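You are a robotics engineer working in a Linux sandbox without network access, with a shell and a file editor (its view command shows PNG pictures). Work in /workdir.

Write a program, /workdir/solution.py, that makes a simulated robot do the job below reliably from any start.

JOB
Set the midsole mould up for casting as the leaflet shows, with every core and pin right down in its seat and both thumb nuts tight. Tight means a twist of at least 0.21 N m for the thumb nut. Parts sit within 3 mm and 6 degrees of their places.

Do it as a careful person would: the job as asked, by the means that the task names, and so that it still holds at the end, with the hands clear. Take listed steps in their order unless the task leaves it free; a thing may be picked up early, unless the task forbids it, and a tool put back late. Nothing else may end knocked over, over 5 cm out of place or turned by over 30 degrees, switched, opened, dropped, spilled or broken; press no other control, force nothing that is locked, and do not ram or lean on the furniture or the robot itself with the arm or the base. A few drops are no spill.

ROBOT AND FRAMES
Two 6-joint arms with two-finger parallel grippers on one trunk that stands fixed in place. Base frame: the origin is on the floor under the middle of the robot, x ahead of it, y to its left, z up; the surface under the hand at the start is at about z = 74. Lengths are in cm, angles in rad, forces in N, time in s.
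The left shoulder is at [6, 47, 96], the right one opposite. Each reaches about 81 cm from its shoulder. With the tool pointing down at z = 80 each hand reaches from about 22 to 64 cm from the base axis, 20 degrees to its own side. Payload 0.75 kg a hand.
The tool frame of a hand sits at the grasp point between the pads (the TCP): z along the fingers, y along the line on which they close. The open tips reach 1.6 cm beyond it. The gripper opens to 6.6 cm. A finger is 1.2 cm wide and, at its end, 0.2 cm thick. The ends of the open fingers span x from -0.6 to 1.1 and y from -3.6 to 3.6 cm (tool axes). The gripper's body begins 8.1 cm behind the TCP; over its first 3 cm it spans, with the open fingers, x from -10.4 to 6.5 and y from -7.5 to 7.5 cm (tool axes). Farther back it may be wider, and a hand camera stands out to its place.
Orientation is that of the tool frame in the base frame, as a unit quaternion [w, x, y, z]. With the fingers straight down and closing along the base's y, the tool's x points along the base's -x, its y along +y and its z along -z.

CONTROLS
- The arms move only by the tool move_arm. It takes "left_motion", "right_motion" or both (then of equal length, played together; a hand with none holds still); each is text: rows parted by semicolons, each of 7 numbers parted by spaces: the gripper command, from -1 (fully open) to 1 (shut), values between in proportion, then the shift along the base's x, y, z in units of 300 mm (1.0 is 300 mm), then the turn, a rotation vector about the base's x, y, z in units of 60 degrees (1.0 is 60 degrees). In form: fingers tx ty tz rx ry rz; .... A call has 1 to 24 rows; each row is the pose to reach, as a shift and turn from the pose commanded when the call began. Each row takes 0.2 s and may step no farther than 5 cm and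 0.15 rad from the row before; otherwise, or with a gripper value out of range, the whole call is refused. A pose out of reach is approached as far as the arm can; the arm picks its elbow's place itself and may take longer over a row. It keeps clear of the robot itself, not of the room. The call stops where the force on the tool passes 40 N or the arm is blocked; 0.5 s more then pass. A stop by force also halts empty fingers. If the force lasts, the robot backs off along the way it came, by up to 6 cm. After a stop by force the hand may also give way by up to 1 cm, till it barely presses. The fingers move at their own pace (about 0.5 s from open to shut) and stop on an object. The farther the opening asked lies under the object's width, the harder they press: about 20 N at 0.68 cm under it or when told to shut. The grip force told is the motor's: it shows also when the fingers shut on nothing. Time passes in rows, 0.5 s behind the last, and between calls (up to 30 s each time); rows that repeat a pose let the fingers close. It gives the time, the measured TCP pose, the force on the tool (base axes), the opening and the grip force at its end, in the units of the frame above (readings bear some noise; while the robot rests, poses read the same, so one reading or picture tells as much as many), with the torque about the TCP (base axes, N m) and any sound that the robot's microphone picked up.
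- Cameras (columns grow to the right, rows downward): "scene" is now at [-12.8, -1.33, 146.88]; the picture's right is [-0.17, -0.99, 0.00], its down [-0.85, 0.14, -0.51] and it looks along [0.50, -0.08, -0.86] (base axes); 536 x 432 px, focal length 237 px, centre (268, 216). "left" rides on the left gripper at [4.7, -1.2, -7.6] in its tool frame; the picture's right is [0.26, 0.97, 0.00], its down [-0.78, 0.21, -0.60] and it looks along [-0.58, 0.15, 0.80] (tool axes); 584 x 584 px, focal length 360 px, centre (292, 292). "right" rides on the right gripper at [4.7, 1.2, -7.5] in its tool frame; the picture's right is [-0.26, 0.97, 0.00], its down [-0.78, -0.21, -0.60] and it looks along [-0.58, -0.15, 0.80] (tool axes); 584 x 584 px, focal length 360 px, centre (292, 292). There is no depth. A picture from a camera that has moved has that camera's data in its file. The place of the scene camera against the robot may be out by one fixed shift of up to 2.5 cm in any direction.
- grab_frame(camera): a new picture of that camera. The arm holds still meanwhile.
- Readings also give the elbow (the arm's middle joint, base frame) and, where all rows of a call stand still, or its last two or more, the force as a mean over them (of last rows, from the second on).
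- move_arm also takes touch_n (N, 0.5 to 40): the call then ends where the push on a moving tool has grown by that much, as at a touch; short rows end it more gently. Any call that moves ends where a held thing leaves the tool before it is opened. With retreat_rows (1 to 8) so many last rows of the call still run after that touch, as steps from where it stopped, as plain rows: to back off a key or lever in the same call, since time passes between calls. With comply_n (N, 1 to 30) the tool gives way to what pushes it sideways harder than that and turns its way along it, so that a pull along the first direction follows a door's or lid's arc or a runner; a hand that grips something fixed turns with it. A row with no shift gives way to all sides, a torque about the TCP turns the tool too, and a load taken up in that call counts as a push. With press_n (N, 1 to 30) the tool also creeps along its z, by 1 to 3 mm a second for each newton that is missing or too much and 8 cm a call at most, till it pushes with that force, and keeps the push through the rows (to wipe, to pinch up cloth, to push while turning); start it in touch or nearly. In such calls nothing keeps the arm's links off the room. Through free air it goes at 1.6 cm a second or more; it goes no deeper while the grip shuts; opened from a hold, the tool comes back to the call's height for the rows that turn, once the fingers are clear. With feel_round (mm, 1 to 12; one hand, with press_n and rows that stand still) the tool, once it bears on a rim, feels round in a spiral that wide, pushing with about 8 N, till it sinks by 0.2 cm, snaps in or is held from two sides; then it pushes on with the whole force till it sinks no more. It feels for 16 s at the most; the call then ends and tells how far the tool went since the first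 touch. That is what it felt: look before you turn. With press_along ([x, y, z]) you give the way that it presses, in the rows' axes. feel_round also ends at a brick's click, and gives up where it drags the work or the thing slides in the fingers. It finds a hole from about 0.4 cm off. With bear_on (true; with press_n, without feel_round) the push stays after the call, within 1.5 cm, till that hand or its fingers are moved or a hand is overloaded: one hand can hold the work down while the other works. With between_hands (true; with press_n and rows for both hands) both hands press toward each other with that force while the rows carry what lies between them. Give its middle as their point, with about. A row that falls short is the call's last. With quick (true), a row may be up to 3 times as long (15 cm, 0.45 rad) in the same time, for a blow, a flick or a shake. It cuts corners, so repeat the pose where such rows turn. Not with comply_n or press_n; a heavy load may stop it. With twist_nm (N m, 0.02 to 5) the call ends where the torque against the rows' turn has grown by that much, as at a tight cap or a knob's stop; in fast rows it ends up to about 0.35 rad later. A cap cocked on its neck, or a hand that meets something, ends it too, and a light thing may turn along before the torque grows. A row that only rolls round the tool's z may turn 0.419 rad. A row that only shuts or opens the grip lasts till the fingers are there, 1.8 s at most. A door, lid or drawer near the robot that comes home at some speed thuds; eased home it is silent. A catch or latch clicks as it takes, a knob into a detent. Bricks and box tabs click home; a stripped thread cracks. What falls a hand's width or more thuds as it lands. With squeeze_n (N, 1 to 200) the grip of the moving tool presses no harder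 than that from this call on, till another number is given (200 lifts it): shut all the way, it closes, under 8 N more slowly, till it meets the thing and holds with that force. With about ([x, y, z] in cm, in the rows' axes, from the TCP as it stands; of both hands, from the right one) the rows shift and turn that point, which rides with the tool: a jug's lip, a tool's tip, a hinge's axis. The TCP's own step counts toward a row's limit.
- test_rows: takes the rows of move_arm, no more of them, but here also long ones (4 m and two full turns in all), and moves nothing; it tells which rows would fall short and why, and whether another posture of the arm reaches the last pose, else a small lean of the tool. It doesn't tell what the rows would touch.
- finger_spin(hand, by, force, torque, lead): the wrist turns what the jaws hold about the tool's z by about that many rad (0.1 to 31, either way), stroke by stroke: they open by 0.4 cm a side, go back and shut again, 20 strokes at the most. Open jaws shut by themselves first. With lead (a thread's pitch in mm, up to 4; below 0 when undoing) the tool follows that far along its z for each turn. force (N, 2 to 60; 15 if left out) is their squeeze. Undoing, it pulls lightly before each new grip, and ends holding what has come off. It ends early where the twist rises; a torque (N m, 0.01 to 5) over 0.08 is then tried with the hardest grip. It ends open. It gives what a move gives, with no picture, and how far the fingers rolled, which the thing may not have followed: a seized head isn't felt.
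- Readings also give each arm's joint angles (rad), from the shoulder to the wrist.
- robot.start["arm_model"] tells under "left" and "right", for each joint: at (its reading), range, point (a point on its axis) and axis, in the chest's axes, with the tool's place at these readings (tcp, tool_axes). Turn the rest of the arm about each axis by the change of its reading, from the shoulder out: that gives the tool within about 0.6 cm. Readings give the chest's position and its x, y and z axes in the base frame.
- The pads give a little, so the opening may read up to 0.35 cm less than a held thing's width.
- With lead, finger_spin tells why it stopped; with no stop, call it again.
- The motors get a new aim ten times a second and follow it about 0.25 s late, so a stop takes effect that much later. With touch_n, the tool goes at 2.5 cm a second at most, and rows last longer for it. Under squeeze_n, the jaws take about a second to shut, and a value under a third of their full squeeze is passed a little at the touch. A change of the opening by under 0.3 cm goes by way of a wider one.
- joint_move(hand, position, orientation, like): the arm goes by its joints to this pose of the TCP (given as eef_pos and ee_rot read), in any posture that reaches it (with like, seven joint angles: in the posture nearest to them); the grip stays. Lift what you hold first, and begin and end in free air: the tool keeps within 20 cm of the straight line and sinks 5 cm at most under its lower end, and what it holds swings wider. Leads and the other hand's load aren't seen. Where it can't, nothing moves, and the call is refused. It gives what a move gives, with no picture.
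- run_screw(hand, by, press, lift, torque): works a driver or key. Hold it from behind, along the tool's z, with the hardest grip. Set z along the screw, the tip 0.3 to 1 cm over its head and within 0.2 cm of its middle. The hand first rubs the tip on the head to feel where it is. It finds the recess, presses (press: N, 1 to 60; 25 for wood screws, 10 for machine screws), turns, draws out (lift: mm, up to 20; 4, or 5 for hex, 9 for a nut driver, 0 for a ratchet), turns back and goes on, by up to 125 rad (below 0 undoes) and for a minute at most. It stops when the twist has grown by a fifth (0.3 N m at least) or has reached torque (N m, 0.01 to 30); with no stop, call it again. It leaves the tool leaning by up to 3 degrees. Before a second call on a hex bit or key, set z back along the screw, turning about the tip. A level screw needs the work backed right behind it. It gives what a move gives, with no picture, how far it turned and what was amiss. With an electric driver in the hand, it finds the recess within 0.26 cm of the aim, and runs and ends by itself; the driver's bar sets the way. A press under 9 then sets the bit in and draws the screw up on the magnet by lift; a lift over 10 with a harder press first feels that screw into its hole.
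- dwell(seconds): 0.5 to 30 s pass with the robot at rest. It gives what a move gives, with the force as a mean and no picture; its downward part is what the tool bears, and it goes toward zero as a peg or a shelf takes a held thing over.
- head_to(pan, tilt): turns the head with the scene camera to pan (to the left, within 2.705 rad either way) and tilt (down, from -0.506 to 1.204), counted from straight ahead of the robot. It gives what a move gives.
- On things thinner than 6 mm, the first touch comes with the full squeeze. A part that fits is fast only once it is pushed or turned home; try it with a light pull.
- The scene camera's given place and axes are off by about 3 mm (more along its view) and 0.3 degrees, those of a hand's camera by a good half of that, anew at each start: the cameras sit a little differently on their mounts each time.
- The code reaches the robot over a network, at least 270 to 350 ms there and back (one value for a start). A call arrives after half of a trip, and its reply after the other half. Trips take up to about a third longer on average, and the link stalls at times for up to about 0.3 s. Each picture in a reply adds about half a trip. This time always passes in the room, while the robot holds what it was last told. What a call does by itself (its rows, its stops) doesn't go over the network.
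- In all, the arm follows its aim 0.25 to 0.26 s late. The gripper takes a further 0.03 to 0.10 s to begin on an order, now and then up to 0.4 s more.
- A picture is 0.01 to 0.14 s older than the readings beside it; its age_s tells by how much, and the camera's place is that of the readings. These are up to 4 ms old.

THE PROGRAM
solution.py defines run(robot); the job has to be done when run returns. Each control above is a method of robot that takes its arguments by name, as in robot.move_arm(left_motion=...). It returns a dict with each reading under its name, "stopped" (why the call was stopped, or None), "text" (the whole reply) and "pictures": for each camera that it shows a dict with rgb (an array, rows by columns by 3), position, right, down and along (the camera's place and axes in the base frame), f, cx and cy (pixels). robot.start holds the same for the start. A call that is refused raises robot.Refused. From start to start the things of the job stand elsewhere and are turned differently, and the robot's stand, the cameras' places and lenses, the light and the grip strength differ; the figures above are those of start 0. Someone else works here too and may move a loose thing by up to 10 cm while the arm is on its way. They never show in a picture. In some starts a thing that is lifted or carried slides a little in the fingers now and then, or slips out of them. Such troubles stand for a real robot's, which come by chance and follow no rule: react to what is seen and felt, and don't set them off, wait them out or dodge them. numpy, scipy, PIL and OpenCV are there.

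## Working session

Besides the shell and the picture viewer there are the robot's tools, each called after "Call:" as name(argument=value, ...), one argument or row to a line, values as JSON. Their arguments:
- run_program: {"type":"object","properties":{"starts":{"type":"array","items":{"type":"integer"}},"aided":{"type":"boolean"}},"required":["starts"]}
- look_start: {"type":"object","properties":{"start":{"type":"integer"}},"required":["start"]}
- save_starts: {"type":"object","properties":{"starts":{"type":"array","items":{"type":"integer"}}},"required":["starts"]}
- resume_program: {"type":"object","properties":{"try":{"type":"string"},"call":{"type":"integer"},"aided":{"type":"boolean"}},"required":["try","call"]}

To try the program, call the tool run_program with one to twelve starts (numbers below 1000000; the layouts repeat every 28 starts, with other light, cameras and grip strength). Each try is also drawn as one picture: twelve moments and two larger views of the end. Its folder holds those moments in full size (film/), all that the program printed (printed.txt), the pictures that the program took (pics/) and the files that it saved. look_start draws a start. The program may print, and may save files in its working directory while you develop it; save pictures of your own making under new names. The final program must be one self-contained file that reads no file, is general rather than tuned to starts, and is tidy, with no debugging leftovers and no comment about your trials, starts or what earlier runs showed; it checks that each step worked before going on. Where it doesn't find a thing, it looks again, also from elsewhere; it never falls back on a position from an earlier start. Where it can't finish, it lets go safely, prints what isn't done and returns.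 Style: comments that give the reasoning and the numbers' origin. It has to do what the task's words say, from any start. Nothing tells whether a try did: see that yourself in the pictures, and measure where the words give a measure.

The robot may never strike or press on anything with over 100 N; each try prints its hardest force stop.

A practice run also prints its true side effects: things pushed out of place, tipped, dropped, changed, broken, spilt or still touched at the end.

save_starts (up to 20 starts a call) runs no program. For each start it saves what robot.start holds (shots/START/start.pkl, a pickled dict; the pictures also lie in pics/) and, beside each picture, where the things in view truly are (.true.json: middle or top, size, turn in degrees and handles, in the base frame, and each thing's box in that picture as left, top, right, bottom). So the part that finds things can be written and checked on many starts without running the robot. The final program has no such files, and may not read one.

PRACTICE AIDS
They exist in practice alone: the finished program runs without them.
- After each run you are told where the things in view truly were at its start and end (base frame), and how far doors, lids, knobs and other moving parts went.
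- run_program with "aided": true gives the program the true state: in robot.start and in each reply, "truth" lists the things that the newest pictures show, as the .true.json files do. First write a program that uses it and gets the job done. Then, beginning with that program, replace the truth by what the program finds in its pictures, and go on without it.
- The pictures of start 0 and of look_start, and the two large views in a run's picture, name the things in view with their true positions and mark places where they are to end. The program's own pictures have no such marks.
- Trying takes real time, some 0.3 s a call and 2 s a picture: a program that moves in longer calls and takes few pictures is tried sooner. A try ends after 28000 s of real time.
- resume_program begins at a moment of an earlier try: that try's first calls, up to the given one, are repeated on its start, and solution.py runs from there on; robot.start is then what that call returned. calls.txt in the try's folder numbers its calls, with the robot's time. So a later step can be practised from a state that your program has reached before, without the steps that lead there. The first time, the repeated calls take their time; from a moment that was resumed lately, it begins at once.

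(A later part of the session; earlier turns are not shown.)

```bash
cd /workdir; grep -v "learn\|  turn \|  settle\|  load \|  shut" runs/025_start0/trace.txt | cut -c1-190 | head -230
```

```text
   0     0  survey
   0     0  overview
   4     0 layout True (array([48.3, -6. , 77.8]), np.float64(-89.8)) (array([ 49. , -35.7,  76.4]), np.float64(-90.2)) (array([63.1, -9.6, 74. ]), np.float64(-83.9))
   4     0    new something brass [42.1 21.8 74. ] yaw 0 lean 0 
   4     0    new something brass [54.4 18.3 74. ] yaw 0 lean 0 
   4     0    new something brass [ 32.8 -33.5  74. ] yaw 0 lean 0 
   4     0    new something brass [ 40.8 -30.6  74. ] yaw 0 lean 0 
   4     0    new something blue [ 32.2 -16.6  74. ] yaw 0 lean 0 
   4     0    new something green [ 29.6 -25.3  74. ] yaw 0 lean 0 
   4     0  calibrate
   6     0    mount True [ 0.   2.  -0.2]
  10     0  view of [ 49.  -35.7  76.4] (22, 0.8, 0.0)
  12     0    gone something brass [ 32.8 -33.5  74. ]
  12     0    gone something brass [ 40.8 -30.6  74. ]
  12     0    new sprue bush [ 40.5 -29.7  74. ] yaw 1 lean 0 TRUE [40.3, -30.7, 75.1] y-110 t0
  12     0    new something brass [ 34.2 -33.2  74. ] yaw 0 lean 0 
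  12     0  view of [ 34.2 -33.2  75. ] (17, 0.8, 0.0)
  14     0    gone something brass [ 34.2 -33.2  74. ]
  14     0    new arch core [ 33.3 -33.1  74. ] yaw 161 lean 0 TRUE [33.1, -33.8, 74.6] y-19 t0
  14     0 TAKE arch core right cost 1.4 tilt0.17 az2.81 st0.5 | tilt0.17 az1.57 st0.1 tip [0.  0.  0.9] 
  16     0    measure arch core True 0.78/44 moved [-2.5  0.3 -0.5] at [ 33.1 -33.1  74. ] yaw 160.8+-0.9 TRUE [33.1, -33.8, 74.6] y-19 t0
  23     0  insert at [-1.4 -0.2 -1.4]
  28    73   mouth at 76.98 floor 76.38 give [0.35 0.4  1.  ] reach 145
  29    75    push [ 0.6  0.4 -0.4] goal z 76.73 F [3.7 3.5 0.3] w 1.29 TRUE [48.2, -5.7, 77.6] y-90 t2
  30    77    push [ 1.1  0.8 -1.2] goal z 76.24 F [2.7 2.7 5.5] w 1.29 TRUE [48.3, -5.7, 77.1] y-90 t1
  30    77   sink arch core True 2
  30    77  inserted
  33     0    height arch core -1.7 0.84/34 yaw -179.9 TRUE [48.2, -5.7, 77.0] y-90 t0
  33     0  view of [ 29.6 -25.3  75. ] (17, 0.8, 0.0)
  35     0    gone something blue [ 32.2 -16.6  74. ]
  35     0    gone something green [ 29.6 -25.3  74. ]
  35     0    new something blue [ 32.7 -16.1  74. ] yaw 0 lean 0 
  35     0    new ball core [ 29.7 -24.8  74. ] yaw -19 lean 0 TRUE [29.8, -25.6, 75.1] y146 t0
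  35     0  view of [ 29.7 -24.8  75.1] (14, 0.95, 0.7)
  37     0    measure ball core True 0.97/74 moved [ 0.6 -0.4  0.1] at [ 29.8 -24.8  74. ] yaw -31.8+-5.0 TRUE [29.8, -25.6, 75.1] y146 t0
  37     0  view of [ 29.8 -24.8  75.1] (14, 0.95, -0.7)
  40     0    measure ball core True 0.92/78 moved [-0.7  0.2  0. ] at [ 29.7 -24.8  74. ] yaw -30.6+-3.5 TRUE [29.8, -25.6, 75.1] y146 t0
  40     0  view of [ 29.7 -24.8  75.1] (14, 0.95, 0.0)
  42     0    measure ball core True 0.98/64 moved [0.1 0.3 0. ] at [ 29.7 -24.8  74. ] yaw -29.7+-3.0 TRUE [29.8, -25.6, 75.1] y146 t0
  42     0 TAKE ball core right cost 0.8 tilt0.17 az-0.52 st0.4 | tilt0.17 az1.57 st0.1 tip [0.1 0.  1. ] 
  44     0    measure ball core True 0.93/70 moved [ 0.4 -0.1 -0.3] at [ 29.7 -24.8  74. ] yaw -30.2+-2.7 TRUE [29.8, -25.6, 75.1] y146 t0
  44     0    gone something blue [ 32.7 -16.1  74. ]
  44     0    new something blue [ 32.  -17.1  74. ] yaw 0 lean 0 
  50     0  insert at [ 2.9  0.  -1.4]
  55   131   mouth at 77.00 floor 76.40 give [0.42 0.42 1.  ] reach 137
  56   133    push [2.3 1.6 3.2] goal z 76.75 F [1.4 0.8 2.5] w 2.65 TRUE [48.7, -9.7, 78.2] y-93 t1
  57   138    circle [1.  0.3 1.5] goal z 76.70 F [-3.7 -3.2  0.1] w 2.65 TRUE [48.5, -9.9, 78.0] y-93 t2
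  58   139    push [ 1.4 -0.2 -0.1] goal z 76.40 F [3.  3.  4.5] w 2.65 TRUE [48.5, -9.9, 77.5] y-93 t1
  58   139   sink ball core True 3
  58   139  inserted
  61     0    height ball core 0.1 0.94/62 yaw 179.5 TRUE [48.5, -9.9, 77.5] y-93 t0
  61     0  view of [ 32.  -17.1  75. ] (17, 0.8, 0.0)
  63     0    gone something brass [54.4 18.3 74. ]
  63     0    gone something blue [ 32.  -17.1  74. ]
  63     0    new something brass [53.7 17.7 74. ] yaw 0 lean 0 
  63     0    new heel core [ 32.1 -16.3  74. ] yaw 100 lean 0 TRUE [32.1, -17.2, 75.1] y-75 t0
  63     0  view of [ 32.1 -16.3  75.1] (14, 0.95, 0.7)
  65     0    measure heel core True 0.85/68 moved [-0.2 -0.4  0.2] at [ 32.  -16.3  74. ] yaw 102.9+-4.1 TRUE [32.1, -17.2, 75.1] y-75 t0
  65     0  view of [ 32.  -16.3  75.1] (14, 0.95, -0.7)
  67     0    measure heel core True 0.95/77 moved [-0.2  0.3 -0.5] at [ 32.  -16.3  74. ] yaw 104.1+-2.7 TRUE [32.1, -17.2, 75.1] y-75 t0
  67     0  view of [ 32.  -16.3  75.1] (14, 0.95, 0.0)
  69     0    measure heel core True 0.90/73 moved [ 0.6  0.5 -0.3] at [ 32.1 -16.2  73.9] yaw 104.1+-2.4 TRUE [32.1, -17.2, 75.1] y-75 t0
  69     0 TAKE heel core right cost 0.9 tilt0.35 az1.82 st0.4 | tilt0.35 az1.57 st0.2 tip [0.2 0.  1. ] 
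  71     0    measure heel core True 0.91/71 moved [-0.7 -0.9  0.9] at [ 32.  -16.3  74. ] yaw 103.5+-2.0 TRUE [32.1, -17.2, 75.1] y-75 t0
  77     0  insert at [-5.2  0.  -1.4]
  85   194   mouth at 77.00 floor 76.40 give [0.32 0.44 1.  ] reach 149
  86   196    push [ 0.8 -0.6 -1.5] goal z 76.75 F [4.6 4.3 0.1] w 2.07 TRUE [48.5, -1.9, 77.8] y-88 t2
  87   198    push [2.2 0.5 1.6] goal z 76.15 F [5.5 4.2 4.8] w 2.07 TRUE [48.6, -1.8, 77.5] y-88 t1
  87   198   sink heel core True 2
  87   198  inserted
  90     0    height heel core 0.3 0.83/48 yaw 180.0 TRUE [48.6, -1.8, 77.5] y-89 t0
  90     0 TAKE guide pin right cost 0.8 tilt0.52 az1.38 st0.4 | tilt0.52 az0.79 st0.0 tip [0.4 0.  2.6] 
  93     0    measure guide pin True 0.90/44 moved [0.5 1.  0.6] at [ 51.3 -42.6  74.9] yaw 77.0+-13.5 TRUE [51.2, -43.6, 77.0] y-90 t0
  95     0    measure guide pin True 0.85/42 moved [-0.  -0.1  0.2] at [ 51.3 -42.6  74.9] yaw 75.4+-11.0 TRUE [51.2, -43.6, 77.0] y-90 t0
 102     0  insert at [-7.8  3.9 -1.8]
 108   239   mouth at 77.79 floor 75.99 give [0.4  0.42 1.  ] reach 152
 109   242    push [-0.6 -1.5 -2.6] goal z 77.54 F [ 6.7  7.4 -1. ] w 1.05 TRUE [52.3, 0.6, 80.1] y-121 t1
 110   243    push [ 0.4 -0.2  0.7] goal z 76.82 F [3.1 3.3 1. ] w 1.05 TRUE [52.3, 0.7, 79.8] y-121 t1
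 111   245    push [1.  0.7 2.1] goal z 76.44 F [4.4 4.8 1.2] w 1.05 TRUE [52.4, 0.8, 79.5] y-121 t0
 112   247    push [ 1.1  0.6 -0.3] goal z 76.19 F [7.3 7.9 1.1] w 1.05 TRUE [52.3, 0.7, 79.0] y-121 t0
 113   249    push [1.4 0.6 1.5] goal z 75.71 F [4.7 5.4 0.4] w 1.05 TRUE [52.3, 0.7, 78.7] y-121 t1
 113   249   sink guide pin True 5
 113   249  inserted
 116     0    height guide pin -0.4 0.83/38 yaw 136.1 TRUE [52.4, 0.8, 78.2] y-122 t0
 116     0 TAKE guide pin right cost 0.1 tilt0.26 az0.79 st0.1 | tilt0.26 az0.98 st0.0 tip [0.2 0.  2.5] 
 118     0    measure guide pin True 0.79/32 moved [0.6 0.7 0.1] at [ 51.3 -38.8  74.8] yaw 43.5+-13.0 TRUE [51.2, -39.8, 77.0] y-90 t0
 122     0  insert at [-7.8 -3.9 -1.8]
 128   282   mouth at 77.76 floor 75.96 give [0.36 0.44 1.  ] reach 147
 129   284    push [0.6 0.6 1.3] goal z 77.51 F [2.1 3.9 1.7] w 1.05 TRUE [44.7, 1.0, 80.5] y-77 t4
 130   285    push [0.3 1.3 2.1] goal z 77.18 F [3.5 2.6 1.9] w 1.05 TRUE [44.6, 1.0, 80.3] y-77 t3
 131   287    push [0.6 1.8 2.6] goal z 76.94 F [1.6 3.3 0.6] w 1.05 TRUE [44.6, 1.1, 80.1] y-77 t3
 132   289    push [ 1.  -0.2 -1.2] goal z 76.75 F [3.4 3.9 0. ] w 1.05 TRUE [44.6, 0.9, 79.5] y-77 t3
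 133   291    push [ 0.8  0.1 -1. ] goal z 76.17 F [5.1 5.  0.2] w 1.05 TRUE [44.6, 0.9, 79.0] y-77 t3
 134   293    push [ 0.6 -0.5 -0.9] goal z 75.63 F [3.1 2.8 1.4] w 1.05 TRUE [44.6, 0.8, 78.4] y-78 t3
 134   293   sink guide pin True 6
 134   293  inserted
 137     0    height guide pin -0.6 0.94/36 yaw 145.1 TRUE [44.6, 0.7, 78.2] y-77 t0
 137     0 TAKE guide pin right cost 0.1 tilt0.17 az0.59 st0.1 | tilt0.17 az0.79 st0.0 tip [0.1 0.  2.5] 
 140     0    measure guide pin True 0.97/39 moved [0.3 0.2 0.2] at [ 46.9 -42.7  74.8] yaw 33.1+-13.2 TRUE [46.8, -43.6, 77.0] y-90 t0
 147     0  insert at [ 8.2 -3.9 -1.8]
 152   328   mouth at 77.81 floor 76.01 give [0.59 0.49 1.  ] reach 119
 153   331    push [0.7 1.  0.4] goal z 77.56 F [2.2 0.3 1.4] w 1.05 TRUE [44.6, -15.1, 79.8] y-78 t0
 154   333    push [0.6 0.  0.6] goal z 77.14 F [1.3 2.  1.4] w 1.05 TRUE [44.6, -15.2, 79.4] y-78 t0
 155   334    push [0.5 0.1 1.2] goal z 76.75 F [1.6 2.  2.2] w 1.05 TRUE [44.5, -15.2, 79.1] y-78 t0
 156   336    push [0.3 0.2 1.3] goal z 76.42 F [0.7 0.2 1.6] w 1.05 TRUE [44.5, -15.2, 78.7] y-78 t0
 157   338    push [ 0.4 -0.2  0.8] goal z 76.10 F [ 0.4 -1.1  2. ] w 1.05 TRUE [44.5, -15.2, 78.4] y-78 t0
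 158   340    push [0.8 0.2 2.8] goal z 75.73 F [ 0.8 -0.6  8.2] w 1.05 TRUE [44.6, -15.2, 78.2] y-78 t0
 158   340   sink guide pin True 6
 158   340  inserted
 161     0    height guide pin 0.4 0.96/37 yaw 133.9 TRUE [44.6, -15.2, 78.2] y-78 t0
 161     0  view of [33.9  3.4 76. ] (22, 0.8, 0.0)
 163     0 TAKE cover plate right cost 2.7 tilt0.35 az-0.03 st0.2 | tilt0.35 az0.00 st0.1 tip [-1.8  0.3  1.5] 
 165     0    measure cover plate True 0.98/208 moved [ 0.6 -0.  -0.5] at [34.2  1.6 73.9] yaw -91.7+-0.6 TRUE [34.4, 0.7, 75.6] y-92 t0
 173     0  insert at [0. 0. 0.]
 178   378   mouth at 80.40 floor 77.80 give [0.45 0.26 1.  ] reach 141
 179   380    push [1.4 1.9 1.7] goal z 80.15 F [ 1.1  2.3 -2.9] w 1.36 TRUE [48.6, -6.9, 82.0] y-91 t1
 180   384    circle [0.4 0.6 0.3] goal z 80.02 F [ 2.   2.9 -6. ] w 1.36 TRUE [48.4, -7.0, 81.7] y-91 t1
 181   386    push [1.7 2.3 3.3] goal z 79.60 F [ 2.1  2.9 -4.9] w 1.36 TRUE [48.6, -6.9, 81.6] y-90 t1
 182   390    circle [ 0.7  0.6 -0.8] goal z 79.63 F [ 0.6 -0.2 -5.9] w 1.36 TRUE [48.4, -7.0, 81.2] y-90 t1
 183   392    push [ 0.8  0.4 -0.8] goal z 79.10 F [ 1.9  1.2 -2.3] w 1.36 TRUE [48.5, -7.0, 80.7] y-90 t1
 184   394    push [1.1 1.8 1.5] goal z 78.57 F [ 0.6 -0.3 -2.7] w 1.36 TRUE [48.5, -6.9, 80.4] y-90 t2
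 185   396    push [1.1 1.3 0.7] goal z 78.27 F [ 2.1  2.7 -2.6] w 1.36 TRUE [48.5, -7.0, 80.0] y-90 t2
 186   397    push [ 1.1  0.4 -0.4] goal z 77.89 F [ 4.1  4.6 -0.8] w 1.36 TRUE [48.5, -7.1, 79.5] y-90 t2
 186   397   sink cover plate True 8
 186   397  inserted
 189     0    height cover plate -0.1 0.97/184 yaw 0.1 TRUE [48.5, -7.1, 79.4] y-90 t0
 189     0  view of [42.1 21.8 75. ] (17, 0.8, 0.0)
 191     0    gone something brass [42.1 21.8 74. ]
 191     0    gone something brass [53.7 17.7 74. ]
 191     0    new thumb nut [41.7 21.1 74. ] yaw 17 lean 0 TRUE [42.1, 20.4, 74.7] y68 t0
 191     0    new thumb nut [53.6 17.7 74. ] yaw 0 lean 0 TRUE [54.2, 16.9, 74.7] y123 t0
 191     0 TAKE thumb nut left cost 0.2 tilt0.26 az-0.59 st0.0 | tilt0.26 az-0.78 st0.0 tip [0.1 0.  0.7] 
 193   415  calibrate
 196     0    mount True [-0.6 -0.7 -0.2]
 202     0    measure thumb nut True 0.97/96 moved [3.7 2.9 0.8] at [53.9 18.  74.1] yaw -33.8+-6.5 TRUE [54.2, 16.9, 74.7] y123 t0
 209     0  insert at [-11.6   0.    1.6]
 214   457   mouth at 79.81 floor 79.38 give [ 0.39 -0.3   1.  ] reach 144
 215   459    push [ 0.7 -1.4  2.3] goal z 79.56 F [ 0.6 -1.6  6. ] w 2.73 TRUE [48.5, 4.4, 80.5] y158 t1
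 216   464    circle [0.8 0.5 0.9] goal z 79.48 F [-4.8  5.5  1.1] w 2.73 TRUE [48.4, 4.6, 80.3] y158 t2
 216   464   sink thumb nut True 2
 216   464  inserted
 219   472  tighten
 221     0    height thumb nut 7.6 0.98/98 yaw -1.1 TRUE [48.5, 4.6, 80.1] y67 t0
 244     0    height thumb nut 5.7 0.93/95 yaw -0.9 TRUE [48.5, 4.6, 79.9] y68 t0
 267     0    height thumb nut 4.1 0.95/97 yaw -1.5 TRUE [48.5, 4.6, 79.8] y67 t0
 292     0    height thumb nut 2.7 0.95/98 yaw -2.6 TRUE [48.5, 4.6, 79.7] y68 t0
 319     0    height thumb nut 1.5 0.97/100 yaw -3.3 TRUE [48.5, 4.6, 79.6] y68 t0
 347     0    height thumb nut 0.3 0.98/101 yaw -3.0 TRUE [48.5, 4.6, 79.4] y67 t0
 371   844  wrench
 391   876  wrench
 411   907  wrench
 426     0    height thumb nut -0.6 0.97/93 yaw -4.3 TRUE [48.5, 4.6, 79.3] y138 t0
 426     0 TAKE thumb nut left cost 0.2 tilt0.17 az-0.68 st0.0 | tilt0.17 az-0.98 st0.0 tip [0.1 0.  0.7] RELAY [33.  0.]
 428     0    measure thumb nut True 1.00/93 moved [ 2.7  2.2 -0.2] at [41.9 21.3 74. ] yaw -42.0+-6.7 TRUE [42.1, 20.4, 74.7] y68 t0
 430     0    measure thumb nut True 0.97/91 moved [ 0.3 -0.  -0. ] at [42.  21.3 74. ] yaw -41.5+-5.0 TRUE [42.1, 20.4, 74.7] y68 t0
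 435     0  lay
 438   953    push [ 2.8 -1.1  3.4] goal z 73.65 F [-4.9  5.3  7.1] w 2.73 TRUE [33.3, -1.2, 74.8] y55 t1
 440   957 TAKE thumb nut right cost 0.2 tilt0.26 az1.18 st0.0 | tilt0.26 az0.59 st0.0 tip [0.1 0.  0.7] 
 445     0    measure thumb nut True 0.98/95 moved [-1.3 -2.6 -0.5] at [33.1 -0.4 73.9] yaw 68.3+-4.2 TRUE [33.4, -1.2, 74.7] y55 t0
 451     0  insert at [11.6  0.   1.6]
 458   995   mouth at 79.83 floor 79.40 give [0.53 0.4  1.  ] reach 121
 459   997    push [2.6 2.8 1.8] goal z 79.58 F [3.9 0.6 4.6] w 2.81 TRUE [48.8, -18.4, 80.5] y65 t3
 460  1001    circle [1.2 2.2 2.9] goal z 79.46 F [-3.9 -2.5 -1.4] w 2.73 TRUE [48.6, -18.5, 80.5] y58 t6
 461  1005    circle [0.4 1.6 0.9] goal z 79.45 F [ 0.1  0.3 -0.8] w 2.73 TRUE [48.5, -18.6, 80.3] y58 t6
 461  1005   sink thumb nut True 3
 461  1005  inserted
 464  1014  tighten
 467     0    height thumb nut 8.6 0.86/74 yaw 77.9 TRUE [48.5, -18.6, 80.1] y-34 t0
 484     0    height thumb nut 7.1 0.84/76 yaw 78.2 TRUE [48.5, -18.6, 80.0] y-33 t0
 503     0    height thumb nut 6.1 0.80/70 yaw 76.9 TRUE [48.5, -18.6, 79.8] y-33 t0
 520     0    height thumb nut 4.7 0.82/73 yaw 75.6 TRUE [48.5, -18.6, 79.7] y-33 t0
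 536     0    height thumb nut 3.7 0.67/60 yaw 75.2 TRUE [48.5, -18.6, 79.6] y-33 t0
 553     0    height thumb nut 2.1 0.86/78 yaw 75.2 TRUE [48.5, -18.6, 79.5] y-33 t0
 570     0    height thumb nut 1.5 0.67/59 yaw 75.5 TRUE [48.5, -18.6, 79.3] y-33 t0
 578  1320  wrench
 596     0    height thumb nut -1.1 0.95/83 yaw 76.3 TRUE [48.5, -18.6, 79.3] y-59 t0
 596     0 TAKE core pin right cost 1.6 tilt0.35 az0.98 st0.2 | tilt0.35 az1.38 st0.2 tip [0.1 0.  2.8] 
 598     0    measure core pin True 0.87/29 moved [-0.4 -0.2  0.1] at [ 51.1 -27.4  74.3] yaw 53.9+-13.2 TRUE [51.2, -28.4, 76.0] y-90 t0
 600     0    measure core pin True 0.88/29 moved [-0.1 -0.   0.2] at [ 51.2 -27.4  74.3] yaw 53.8+-11.1 TRUE [51.2, -28.4, 76.0] y-90 t0
 606     0  insert at [-5.   1.8 -1.3]
 611  1375   mouth at 78.59 floor 76.44 give [0.37 0.43 1.  ] reach 148
 612  1377    push [1.4 2.2 2.3] goal z 78.34 F [3.1 2.8 0.8] w 1.17 TRUE [50.4, -2.0, 80.4] y-65 t0
 613  1381    circle [0.3 0.8 0.7] goal z 78.27 F [-3.1 -2.7 -2.4] w 1.17 TRUE [50.3, -2.1, 80.2] y-65 t1
 614  1383    push [1.3 1.6 1.9] goal z 77.89 F [5.2 4.8 1. ] w 1.17 TRUE [50.4, -2.0, 79.9] y-65 t0
 615  1385    push [1.2 1.6 4.4] goal z 77.63 F [2.5 3.5 0.5] w 1.17 TRUE [50.4, -2.0, 79.9] y-65 t0
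 616  1389    circle [ 0.9  0.8 -0.2] goal z 77.77 F [ 6.2  5.1 -3.6] w 1.17 TRUE [50.3, -2.2, 79.6] y-65 t0
 617  1391    push [2.3 1.5 3.2] goal z 77.30 F [ 7.7  7.7 -0.9] w 1.17 TRUE [50.5, -2.1, 79.5] y-65 t0
 618  1392    push [2.5 1.9 4.5] goal z 77.16 F [ 7.6  6.7 -1.6] w 1.17 TRUE [50.5, -2.0, 79.5] y-66 t0
 619  1397    circle [1.2 1.  0.2] goal z 77.31 F [ 9.   9.2 -3.2] w 1.17 TRUE [50.3, -2.2, 79.2] y-66 t1
 620  1399    push [1.5 1.4 2.8] goal z 76.88 F [ 9.2  8.3 -1.5] w 1.17 TRUE [50.4, -2.1, 79.0] y-66 t1
 621  1400    push [1.1 1.3 2.6] goal z 76.71 F [ 8.6  6.8 -1.6] w 1.17 TRUE [50.4, -2.1, 78.8] y-66 t1
 622  1402    push [1.2 1.8 1. ] goal z 76.51 F [ 9.6  8.1 -2.2] w 1.17 TRUE [50.3, -2.1, 78.5] y-66 t2
 623  1404    push [1.1 2.  2.1] goal z 76.16 F [ 7.9  8.4 -2. ] w 1.17 TRUE [50.3, -2.1, 78.2] y-66 t2
 623  1404   sink core pin True 12
 623  1404  inserted
 626     0    height core pin -0.1 0.91/32 yaw 167.9 TRUE [50.3, -2.1, 78.2] y-66 t0
 626     0 TAKE core pin right cost 0.9 tilt0.26 az0.79 st0.1 | tilt0.26 az1.57 st0.1 tip [0.1 0.  2.8] 
 628     0    measure core pin True 0.83/29 moved [-0.   0.1  0. ] at [ 51.2 -31.2  74.3] yaw 44.6+-13.0 TRUE [51.2, -32.2, 76.0] y-90 t0
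 635     0  insert at [-5.  -1.9 -1.3]
 641  1439   mouth at 78.57 floor 76.42 give [0.32 0.45 1.  ] reach 145
 642  1441    push [0.9 1.4 2.6] goal z 78.32 F [3.4 3.7 1.6] w 1.17 TRUE [46.6, -2.1, 80.5] y-45 t1
 643  1445    circle [-0.4  0.6  1.6] goal z 78.27 F [-5.4 -4.7 -0.4] w 1.17 TRUE [46.5, -2.2, 80.3] y-45 t2
 644  1447    push [0.6 0.8 0.1] goal z 77.97 F [2.8 3.1 1.4] w 1.17 TRUE [46.6, -2.2, 79.9] y-45 t1
 645  1449    push [0.6 0.6 0. ] goal z 77.54 F [2.  2.  0.9] w 1.17 TRUE [46.6, -2.2, 79.4] y-45 t1
 646  1451    push [0.7 1.  2.5] goal z 77.09 F [2.4 1.6 2.6] w 1.17 TRUE [46.6, -2.2, 79.2] y-45 t1
 647  1452    push [0.6 0.7 0. ] goal z 76.89 F [4.9 3.  1.8] w 1.17 TRUE [46.6, -2.2, 78.8] y-45 t1
 648  1454    push [0.8 1.7 1.7] goal z 76.44 F [4.9 4.9 2.7] w 1.17 TRUE [46.6, -2.1, 78.5] y-44 t0
 649  1456    push [0.7 1.7 1.2] goal z 76.16 F [3.7 4.5 2.7] w 1.17 TRUE [46.6, -2.1, 78.2] y-44 t1
 649  1456   sink core pin True 8
 649  1456  inserted
 652     0    height core pin 0.2 0.73/25 yaw -176.2 TRUE [46.6, -2.1, 78.2] y-44 t0
 652     0 TAKE core pin right cost 0.9 tilt0.26 az0.79 st0.1 | tilt0.26 az1.57 st0.1 tip [0.1 0.  2.8] 
 655     0    measure core pin True 0.86/30 moved [0.2 0.2 0.2] at [ 51.2 -35.   74.3] yaw 45.1+-12.7 TRUE [51.2, -36.0, 76.0] y-90 t0
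 659     0  insert at [ 0.6  2.2 -1.3]
 663  1485   mouth at 78.61 floor 76.46 give [0.38 0.42 1.  ] reach 143
 664  1487    push [0.1 1.5 3. ] goal z 78.36 F [ 0.1 -1.8 -0.1] w 1.17 TRUE [50.7, -7.6, 80.5] y-44 t2
 665  1491    circle [-0.4  1.   1.3] goal z 78.31 F [-3.2 -2.9  0.2] w 1.17 TRUE [50.6, -7.7, 80.3] y-44 t2
 666  1493    push [0.4 0.5 0.4] goal z 77.98 F [-8.2 -6.1  0.5] w 1.17 TRUE [50.7, -7.7, 79.8] y-45 t2
 667  1495    push [ 1.2 -0.3 -0.6] goal z 77.57 F [3.7 3.3 1. ] w 1.17 TRUE [50.8, -7.8, 79.3] y-45 t2
 668  1497    push [ 0.4 -0.  -0.7] goal z 77.06 F [4.1 3.  1.2] w 1.17 TRUE [50.7, -7.7, 78.8] y-45 t2
 669  1498    push [0.5 0.5 0.8] goal z 76.54 F [2.7 0.9 2.1] w 1.17 TRUE [50.7, -7.7, 78.4] y-45 t2
 670  1500    push [0.7 0.4 1.9] goal z 76.17 F [2.6 0.7 5.2] w 1.17 TRUE [50.7, -7.7, 78.2] y-45 t2
 670  1500   sink core pin True 7
 670  1500  inserted
 673     0    height core pin 0.3 0.68/24 yaw -177.9 TRUE [50.7, -7.7, 78.2] y-45 t0
 673     0 TAKE core pin right cost 0.7 tilt0.17 az0.79 st0.0 | tilt0.17 az0.79 st0.0 tip [0.  0.  2.8] 
 675     0    measure core pin True 0.86/28 moved [-0.2  0.   0.1] at [ 46.7 -27.4  74.3] yaw 43.4+-12.1 TRUE [46.8, -28.4, 76.0] y-90 t0
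 681     0  insert at [ 4.7  2.5 -1.3]
 687  1532   mouth at 78.61 floor 76.46 give [0.49 0.37 1.  ] reach 137
 688  1534    push [1.1 0.7 2. ] goal z 78.36 F [2.7 1.3 1.2] w 1.17 TRUE [51.2, -11.7, 80.4] y-88 t1
```

```bash
cd /workdir; for s in 1 2; do echo == $s; grep -B14 -A12 SETBACK runs/025_start$s/trace.txt | cut -c1-190; done
```

```text
== 1
 152   330   mouth at 77.83 floor 76.03 give [0.61 0.5  1.  ] reach 117
 153   332    push [-0.5 -0.1  0.1] goal z 77.58 F [1.6 2.1 0.1] w 1.08 TRUE [44.4, -15.3, 79.9] y-73 t1
 154   334    push [1.  0.3 0.7] goal z 77.14 F [1.4 1.5 1.7] w 1.08 TRUE [44.5, -15.2, 79.5] y-73 t1
 155   336    push [1.2 0.3 1.3] goal z 76.76 F [3.  1.3 2.2] w 1.08 TRUE [44.5, -15.2, 79.2] y-73 t2
 156   338    push [1.5 0.2 0.9] goal z 76.44 F [3.6 1.8 2.1] w 1.08 TRUE [44.5, -15.3, 78.8] y-73 t2
 157   339    push [1.6 0.4 1.2] goal z 76.09 F [3.2 2.1 1.9] w 1.08 TRUE [44.5, -15.3, 78.5] y-73 t2
 158   341    push [1.7 0.3 2. ] goal z 75.76 F [2.7 0.7 2.6] w 1.08 TRUE [44.5, -15.3, 78.2] y-73 t3
 158   341   sink guide pin True 6
 158   341  inserted
 161     0    learn r mould 0.99/97 innov [0.  0.5 0.6] rest [0.  0.5 0.5]
 161     0    height guide pin 0.3 0.90/36 yaw 133.7 TRUE [44.6, -15.2, 78.2] y-74 t0
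 161     0  view of [32.4  6.4 76. ] (22, 0.8, 0.0)
 163     0 TAKE cover plate right cost 3.3 tilt0.43 az0.03 st0.3 | tilt0.44 az0.01 st0.2 tip [-1.8  0.3  1.6] 
 165     0    measure cover plate False 0.15/32 moved [0. 0. 0.] at [32.7  4.4 73.8] yaw -88.0+-17.2 TRUE [33.9, -1.9, 75.6] y-88 t0
 165     0 SETBACK in take : the cover plate isn't where it was
 165     0  recover
 167   361  overview
 171     0    gone something brass [ 30.1 -38.8  74. ]
 171     0    gone something brass [37.1 25.8 74. ]
 171     0    gone something brass [49.6 21.3 74. ]
 171     0    new something brass [37.1 27.6 74. ] yaw 0 lean 0 
 171     0    new something brass [50.6 22.9 74. ] yaw 0 lean 0 
 171     0    new something brass [ 30.1 -38.8  74. ] yaw 0 lean 0 
 171     0  view of [33.2 -0.8 76. ] (22, 0.8, 0.0)
 173     0 TAKE cover plate right cost 2.0 tilt0.35 az0.03 st0.2 | tilt0.35 az0.01 st0.1 tip [-1.8  0.3  1.5] 
 175     0    learn r mould 0.71/29 innov [-0.6  0.  -0.9] rest [-0.5  0.  -0.8]
 175     0    measure cover plate True 0.99/203 moved [ 1.8  0.1 -0. ] at [33.6 -2.7 73.8] yaw -88.0+-0.6 TRUE [33.9, -1.9, 75.6] y-88 t0
--
 569  1372    turn w 2.6 T [-0.03 -0.2  -0.06] F [-2.1  0.   4.7] stopped in row 8 (ri TRUE [48.5, -18.6, 79.3] y153 t0
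 574  1380    settle [-0.3  4.4  7.2] -> [1.6 0.6 0.6] 3 F [-3.  -3.1  0.7]
 575  1382    shut 2.77 20.8
 575  1382  wrench
 576  1383    turn w 2.86 T [ 0.1  -0.07  0.23] F [-7.5 -5.8  2.2]  TRUE [48.5, -18.6, 79.3] y153 t0
 577  1385    turn w 2.88 T [-0.05 -0.06  0.27] F [-7.8 -6.1  5.4]  TRUE [48.5, -18.6, 79.3] y153 t0
 578  1386    turn w 2.77 T [-0.05  0.08  0.11] F [-3.1 -4.4  4.8]  TRUE [48.5, -18.6, 79.3] y153 t0
 579  1388    turn w 2.68 T [-0.04  0.04  0.17] F [-5.5 -6.2  7.5]  TRUE [48.5, -18.6, 79.3] y153 t0
 580  1389    turn w 2.64 T [ 0.   -0.01  0.23] F [-14.7 -11.8   5.9]  TRUE [48.5, -18.6, 79.3] y153 t0
 581  1390    turn w 2.6 T [-0.17  0.39  0.12] F [-4.3 -6.3  7. ]  TRUE [48.5, -18.6, 79.3] y153 t0
 582  1392    turn w 2.42 T [-0.03  0.02  0.31] F [-20.8 -17.6  13.5]  TRUE [48.5, -18.6, 79.3] y153 t0
 583  1393    turn w 2.24 T [-0.02  0.12  0.37] F [-25.1 -19.6  15.1]  TRUE [48.5, -18.6, 79.3] y153 t0
 584  1395    turn w 2.09 T [-0.19  0.38  0.31] F [-10.7  -9.8   8.4]  TRUE [48.5, -18.6, 79.3] y153 t0
 585  1396    turn w 1.98 T [-0.01  0.17  0.49] F [-26.7 -20.5  11.9]  TRUE [48.5, -18.6, 79.3] y152 t0
 586  1397 SETBACK in send : stopped in row 3 (right hand): the force on the tool passed its limit at 40 N (the readings are from after the stop); the commanded pose is now the me
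 586  1397  recover
 588  1402  tighten
 590     0    learn r mould 0.96/149 innov [ 0.3 -0.5  0.3] rest [ 0.2 -0.4  0.3]
 590     0    height thumb nut 1.5 0.84/70 yaw 76.2 TRUE [48.5, -18.6, 79.3] y152 t0
 592  1410    settle [-2.6  2.4 25. ] -> [-1.  -0.5  0.6] 2 F [-6.  -3.8  1.1]
 593  1411    shut 2.82 20.8
 594  1418    turn w 0.0 T [-0.05  0.09  0.01] F [3.  3.2 1.6] stopped in row 24 (r TRUE [48.5, -18.6, 79.3] y147 t0
 600  1431    settle [ 1.6  2.3 15. ] -> [ 0.8 -0.8  0.1] 3 F [-5.4 -3.7  0.7]
 601  1432    shut 2.71 20.6
 601  1432  wrench
 602  1434    turn w 2.75 T [-0.06  0.21  0.31] F [ 4.4  1.7 -2.5]  TRUE [48.5, -18.6, 79.3] y146 t0
 603  1435    turn w 2.84 T [ 0.03 -0.23  0.35] F [-5.7 -4.7 -3. ]  TRUE [48.5, -18.6, 79.3] y146 t0
== 2
 574  1382    turn w 2.61 T [ 0.07 -0.18 -0.16] F [-1.9 -1.   3.4] stopped in row 16 (r TRUE [48.5, -18.6, 79.3] y152 t0
 578  1391    settle [ 0.8  3.2 12.5] -> [ 0.5 -0.6  0.7] 2 F [2.7 1.2 0.7]
 579  1393    shut 2.77 23.2
 579  1393  wrench
 580  1394    turn w 2.85 T [ 0.09 -0.08  0.23] F [-9.3 -7.1 10.4]  TRUE [48.5, -18.6, 79.3] y152 t0
 581  1396    turn w 2.89 T [-0.13  0.19  0.21] F [4.6 1.  3.6]  TRUE [48.5, -18.6, 79.3] y151 t0
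 582  1397    turn w 2.81 T [-0.02  0.    0.15] F [-6.2 -6.   0.7]  TRUE [48.5, -18.6, 79.3] y151 t0
 583  1398    turn w 2.69 T [ 0.03 -0.13  0.13] F [-11.5  -9.7  -2. ]  TRUE [48.5, -18.6, 79.3] y151 t0
 584  1400    turn w 2.65 T [-0.01 -0.06  0.29] F [-11.8 -10.4   1.8]  TRUE [48.5, -18.6, 79.3] y151 t0
 585  1401    turn w 2.65 T [0.04 0.   0.31] F [-12.4 -13.    4.8]  TRUE [48.5, -18.6, 79.3] y151 t0
 586  1403    turn w 2.57 T [0.01 0.06 0.72] F [-15.7 -14.6   5.1]  TRUE [48.5, -18.6, 79.3] y151 t0
 587  1404    turn w 2.34 T [0.06 0.11 0.22] F [-18.1 -15.2  10.2]  TRUE [48.5, -18.6, 79.3] y151 t0
 588  1405    turn w 2.18 T [0.15 0.07 0.26] F [-21.7 -17.1   8.1]  TRUE [48.5, -18.6, 79.3] y151 t0
 589  1407    turn w 2.03 T [0.17 0.17 0.41] F [-21.6 -17.2  16.4]  TRUE [48.5, -18.6, 79.3] y151 t0
 590  1408 SETBACK in send : stopped in row 3 (right hand): the force on the tool passed its limit at 45 N (the readings are from after the stop); the commanded pose is now the me
 590  1408  recover
 592  1413  tighten
 594     0    learn r mould 0.96/138 innov [ 0.5 -0.1 -0.1] rest [ 0.4 -0.1 -0.1]
 594     0    height thumb nut 0.7 0.90/78 yaw 78.4 TRUE [48.5, -18.6, 79.3] y151 t0
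 596  1421    settle [ 0.   1.8 25.3] -> [-0.6 -0.7 -0.6] 2 F [-6.5 -4.5 -0.3]
 597  1423    shut 2.77 22.8
 598  1428    turn w 1.68 T [-0.12 -0.1  -0.19] F [-1.6  0.2  6.1] stopped in row 13 (r TRUE [48.5, -18.6, 79.3] y151 t0
 603  1438    settle [ 2.2  2.8 10.6] -> [-0.4 -0.4  0.5] 3 F [ 5.   3.2 -0.8]
 604  1440    shut 2.73 22.9
 604  1440  wrench
 605  1441    turn w 2.81 T [ 0.13 -0.06  0.27] F [-8.6 -5.9  8.6]  TRUE [48.5, -18.6, 79.3] y151 t0
 606  1443    turn w 2.89 T [-0.19  0.13  0.31] F [-0.7 -2.1  6. ]  TRUE [48.5, -18.6, 79.3] y151 t0
 607  1444    turn w 2.85 T [-0.05  0.01  0.14] F [ 1.6 -1.9  5.7]  TRUE [48.5, -18.6, 79.3] y151 t0
 608  1446    turn w 2.69 T [-0.09  0.16  0.2 ] F [-8.9 -9.6 10.5]  TRUE [48.5, -18.6, 79.3] y151 t0
 609  1447    turn w 2.65 T [ 0.02 -0.08  0.24] F [-14.3 -12.2   6.7]  TRUE [48.5, -18.6, 79.3] y151 t0
 610  1448    turn w 2.65 T [0.09 0.01 0.36] F [-16.1 -13.7   8. ]  TRUE [48.5, -18.6, 79.3] y151 t0
 611  1450    turn w 2.57 T [ 0.07 -0.07  0.61] F [-18.1 -15.7  10.5]  TRUE [48.5, -18.6, 79.3] y150 t0
 612  1452    turn w 2.3 T [-0.15  0.12  0.21] F [-19.8 -15.3  17.3]  TRUE [48.5, -18.6, 79.3] y150 t0
 613  1454    turn w 2.18 T [0.04 0.06 0.38] F [-24.8 -19.3  15.4]  TRUE [48.5, -18.6, 79.3] y150 t0
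 614  1455    turn w 2.07 T [0.05 0.08 0.53] F [-26.1 -20.3  20.8]  TRUE [48.5, -18.6, 79.3] y150 t0
 615  1456 SETBACK in send : stopped in row 3 (right hand): the force on the tool passed its limit at 41 N (the readings are from after the stop); the commanded pose is now the me
 615  1456  recover
 617  1460  tighten
 619     0    learn r mould 0.96/138 innov [ 0.4 -0.2 -0.1] rest [ 0.4 -0.1 -0.1]
 619     0    height thumb nut 0.6 0.96/81 yaw 77.6 TRUE [48.5, -18.6, 79.3] y150 t0
 621  1469    settle [ 0.7  1.3 28.2] -> [-0.9 -0.5 -1.9] 2 F [-5.2 -4.2  0.3]
 622  1470    shut 2.73 22.9
 623  1476    turn w 1.99 T [-0.05 -0.24 -0.1 ] F [-2.   0.   4.7] stopped in row 13 (r TRUE [48.5, -18.6, 79.3] y150 t0
 628  1486    settle [ 0.7  3.6 10. ] -> [-1.  -1.5 -0.7] 3 F [ 4.7  2.4 -0.9]
 629  1487    shut 2.73 22.5
 629  1487  wrench
 630  1488    turn w 2.81 T [ 0.1  -0.06  0.25] F [-8.7 -6.3  9.5]  TRUE [48.5, -18.6, 79.3] y150 t0
 631  1490    turn w 2.85 T [-0.19  0.07  0.34] F [4.1 1.  0.7]  TRUE [48.5, -18.6, 79.3] y150 t0
```

```bash
cd /workdir; grep -n "ball core" runs/025_start1/trace.txt | cut -c1-190;  grep -n "height ball\|height heel\|height arch" runs/025_start*/trace.txt | cut -c1-190; echo; grep -B12 -A12 SETBACK runs/025_start3/trace.txt | cut -c1-190 | head -90
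```

```text
20:  12     0    new ball core [ 39.2 -26.7  74. ] yaw 77 lean 0 TRUE [39.2, -26.3, 75.1] y-87 t0
40:  34     0    measure ball core True 0.92/82 moved [-2.8 -4.3  0.3] at [ 38.9 -27.1  74. ] yaw 83.3+-4.9 TRUE [39.2, -26.3, 75.1] y-87 t0
42:  36     0    measure ball core True 0.97/77 moved [ 1.8 -0.7 -0.6] at [ 39.1 -27.2  74. ] yaw 84.7+-3.9 TRUE [39.2, -26.3, 75.1] y-87 t0
45:  38     0    measure ball core True 0.92/64 moved [-0.6  0.9 -0.1] at [ 39.1 -27.1  74. ] yaw 85.4+-3.6 TRUE [39.2, -26.3, 75.1] y-87 t0
46:  38     0 TAKE ball core right cost 0.5 tilt0.17 az1.49 st0.2 | tilt0.17 az1.58 st0.1 tip [0.1 0.  1. ] 
48:  40     0    measure ball core True 0.90/67 moved [-1.3 -0.5  0.8] at [ 38.9 -27.1  74. ] yaw 86.5+-2.9 TRUE [39.2, -26.3, 75.1] y-87 t0
64:  50   117   sink ball core True 2
67:  53     0    height ball core -0.6 0.95/62 yaw -179.1 TRUE [48.4, -9.9, 77.5] y-84 t0
runs/025_start0/trace.txt:40:  33     0    height arch core -1.7 0.84/34 yaw -179.9 TRUE [48.2, -5.7, 77.0] y-90 t0
runs/025_start0/trace.txt:74:  61     0    height ball core 0.1 0.94/62 yaw 179.5 TRUE [48.5, -9.9, 77.5] y-93 t0
runs/025_start0/trace.txt:104:  90     0    height heel core 0.3 0.83/48 yaw 180.0 TRUE [48.6, -1.8, 77.5] y-89 t0
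runs/025_start1/trace.txt:37:  31     0    height arch core -2.0 0.85/35 yaw -179.4 TRUE [48.3, -5.7, 77.0] y-90 t0
runs/025_start1/trace.txt:67:  53     0    height ball core -0.6 0.95/62 yaw -179.1 TRUE [48.4, -9.9, 77.5] y-84 t0
runs/025_start1/trace.txt:99:  79     0    height heel core -0.7 0.93/53 yaw 179.8 TRUE [48.5, -1.9, 77.5] y-91 t0
runs/025_start11/trace.txt:56:  52     0    height arch core -0.2 1.00/46 yaw 0.5 TRUE [58.3, -5.6, 77.0] y92 t0
runs/025_start11/trace.txt:83:  80     0    height ball core -0.0 0.94/62 yaw 0.3 TRUE [58.5, -9.9, 77.5] y-86 t0
runs/025_start11/trace.txt:121: 116     0    height heel core -0.2 0.96/57 yaw -180.0 TRUE [58.5, -1.9, 77.5] y-91 t0
runs/025_start2/trace.txt:45:  34     0    height arch core -1.1 0.83/33 yaw -179.3 TRUE [48.3, -5.6, 77.0] y-90 t0
runs/025_start2/trace.txt:70:  58     0    height ball core -0.5 0.92/59 yaw -178.5 TRUE [48.5, -10.0, 77.5] y-80 t0
runs/025_start2/trace.txt:109:  94     0    height heel core 0.1 0.79/47 yaw 177.7 TRUE [48.4, -1.8, 77.5] y87 t0
runs/025_start3/trace.txt:47:  41     0    height arch core -1.5 0.83/33 yaw 179.8 TRUE [48.3, -5.7, 77.0] y90 t0
runs/025_start3/trace.txt:82:  70     0    height ball core -0.7 0.97/61 yaw -179.3 TRUE [48.5, -9.9, 77.5] y-87 t0
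runs/025_start3/trace.txt:133: 129     0    height heel core -0.5 0.84/49 yaw 179.0 TRUE [48.5, -1.9, 77.5] y90 t0

 120     0    learn r mould 0.86/75 innov [0.  0.1 0.1] rest [0.  0.1 0.1]
 120     0    load 0.86/52  vs grip [ 0.  -0.   0.1] lean 0.4 yaw 90.1 TRUE [48.3, -1.9, 79.3] y90 t1
 124   283    settle [ 1.2 -1.   0.1] -> [-0.3 -0.2 -0.8] 3 F [-7.8 -6.2  1.2]
 124   283   mouth at 77.01 floor 76.41 give [0.36 0.45 1.  ] reach 147
 125   285    push [0.7 0.8 1.3] goal z 76.76 F [4.3 3.3 0.4] w 2.05 TRUE [48.5, -1.9, 78.1] y90 t1
 126   287    push [ 0.9  0.9 -0.5] goal z 76.44 F [5.5 5.3 0.5] w 2.05 TRUE [48.4, -1.9, 77.6] y90 t1
 126   287   sink heel core True 2
 126   287  inserted
 129     0    learn r mould 0.98/96 innov [-0.   0.4 -0.1] rest [-0.   0.4 -0.1]
 129     0    height heel core -0.5 0.84/49 yaw 179.0 TRUE [48.5, -1.9, 77.5] y90 t0
 129     0 TAKE guide pin right cost 0.9 tilt0.52 az1.38 st0.4 | tilt0.52 az0.79 st0.1 tip [0.4 0.  2.6] 
 132     0    measure guide pin False 0.43/20 moved [0. 0. 0.] at [ 50.9 -43.7  74.8] yaw 78.8+-17.2 TRUE [51.2, -43.6, 77.0] y-90 t0
 132     0 SETBACK in take : the guide pin isn't where it was
 132     0  recover
 134   304 TAKE guide pin right cost 0.9 tilt0.52 az0.98 st0.4 | tilt0.52 az0.79 st0.1 tip [0.4 0.  2.6] 
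 136     0    measure guide pin False 0.37/18 moved [0. 0. 0.] at [ 50.9 -39.9  74.8] yaw 56.3+-17.2 TRUE [51.2, -39.8, 77.0] y-90 t0
 136     0 SETBACK in take : the guide pin isn't where it was
 136     0  recover
 138   313 TAKE guide pin right cost 1.0 tilt0.52 az1.38 st0.4 | tilt0.52 az0.79 st0.1 tip [0.4 0.  2.6] 
 140     0    measure guide pin True 0.50/25 moved [-3.8  1.8  0.1] at [ 46.1 -43.5  74.8] yaw 80.5+-15.3 TRUE [46.8, -43.6, 77.0] y-90 t0
 142   321    settle [-0.8  0.7  0.5] -> [-0.3 -0.2 -0.2] 1 F [-5.   0.3  0.7]
 143   323    shut 1.06 24.8
 145     0    load 0.77/34 SLID vs grip [-4.1 -1.   3.7] lean 8.2 yaw 81.5 TRUE [46.9, -43.6, 80.3] y-89 t1
 145     0  insert at [-7.8  3.9 -1.8]
 148     0    learn r mould 0.92/43 innov [1.  0.8 0.5] rest [0.7 0.5 0.4]
 148     0    load 0.59/32 SLID vs grip [4.3 0.7 4.3] lean 1.1 yaw 44.7 TRUE [52.0, 0.1, 81.1] y-126 t10
 153   344    settle [ 0.1 -2.2  0.2] -> [ -1.9  -2.  -15.2] 4 F [ 3.2  4.1 -0.6]
 153   344   mouth at 77.84 floor 76.04 give [0.4  0.35 1.  ] reach 157
 154   347    push [ 0.7  0.6 -1.2] goal z 77.59 F [ 0.2 -0.3  0.1] w 1.06 TRUE [52.4, 0.8, 80.7] y-126 t9
--
 358     0  view of [ 80.4 -55.8  75. ] (21, 0.4)
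 360     0  view of [ 29.2 -65.4  75. ] (21, 0.4)
 362     0  view of [ 80.4 -59.   75. ] (21, 0.4)
 364     0  view of [ 58.  -68.6  75. ] (21, 0.4)
 366     0  view of [ 70.8 -65.4  75. ] (21, 0.4)
 368     0  view of [ 29.2 -68.6  75. ] (21, 0.4)
 370     0  view of [ 54.8 -71.8  75. ] (21, 0.4)
 372     0  view of [ 58.  -71.8  75. ] (21, 0.4)
 374     0  view of [ 83.6 -62.2  75. ] (21, 0.4)
 376     0  view of [ 26.  -71.8  75. ] (21, 0.4)
 378     0  view of [ 54.8 -75.   75. ] (21, 0.4)
 380     0  view of [ 74. -75.  75.] (21, 0.4)
 382     0 SETBACK in find : no guide pin is to be found
 382     0  recover
```

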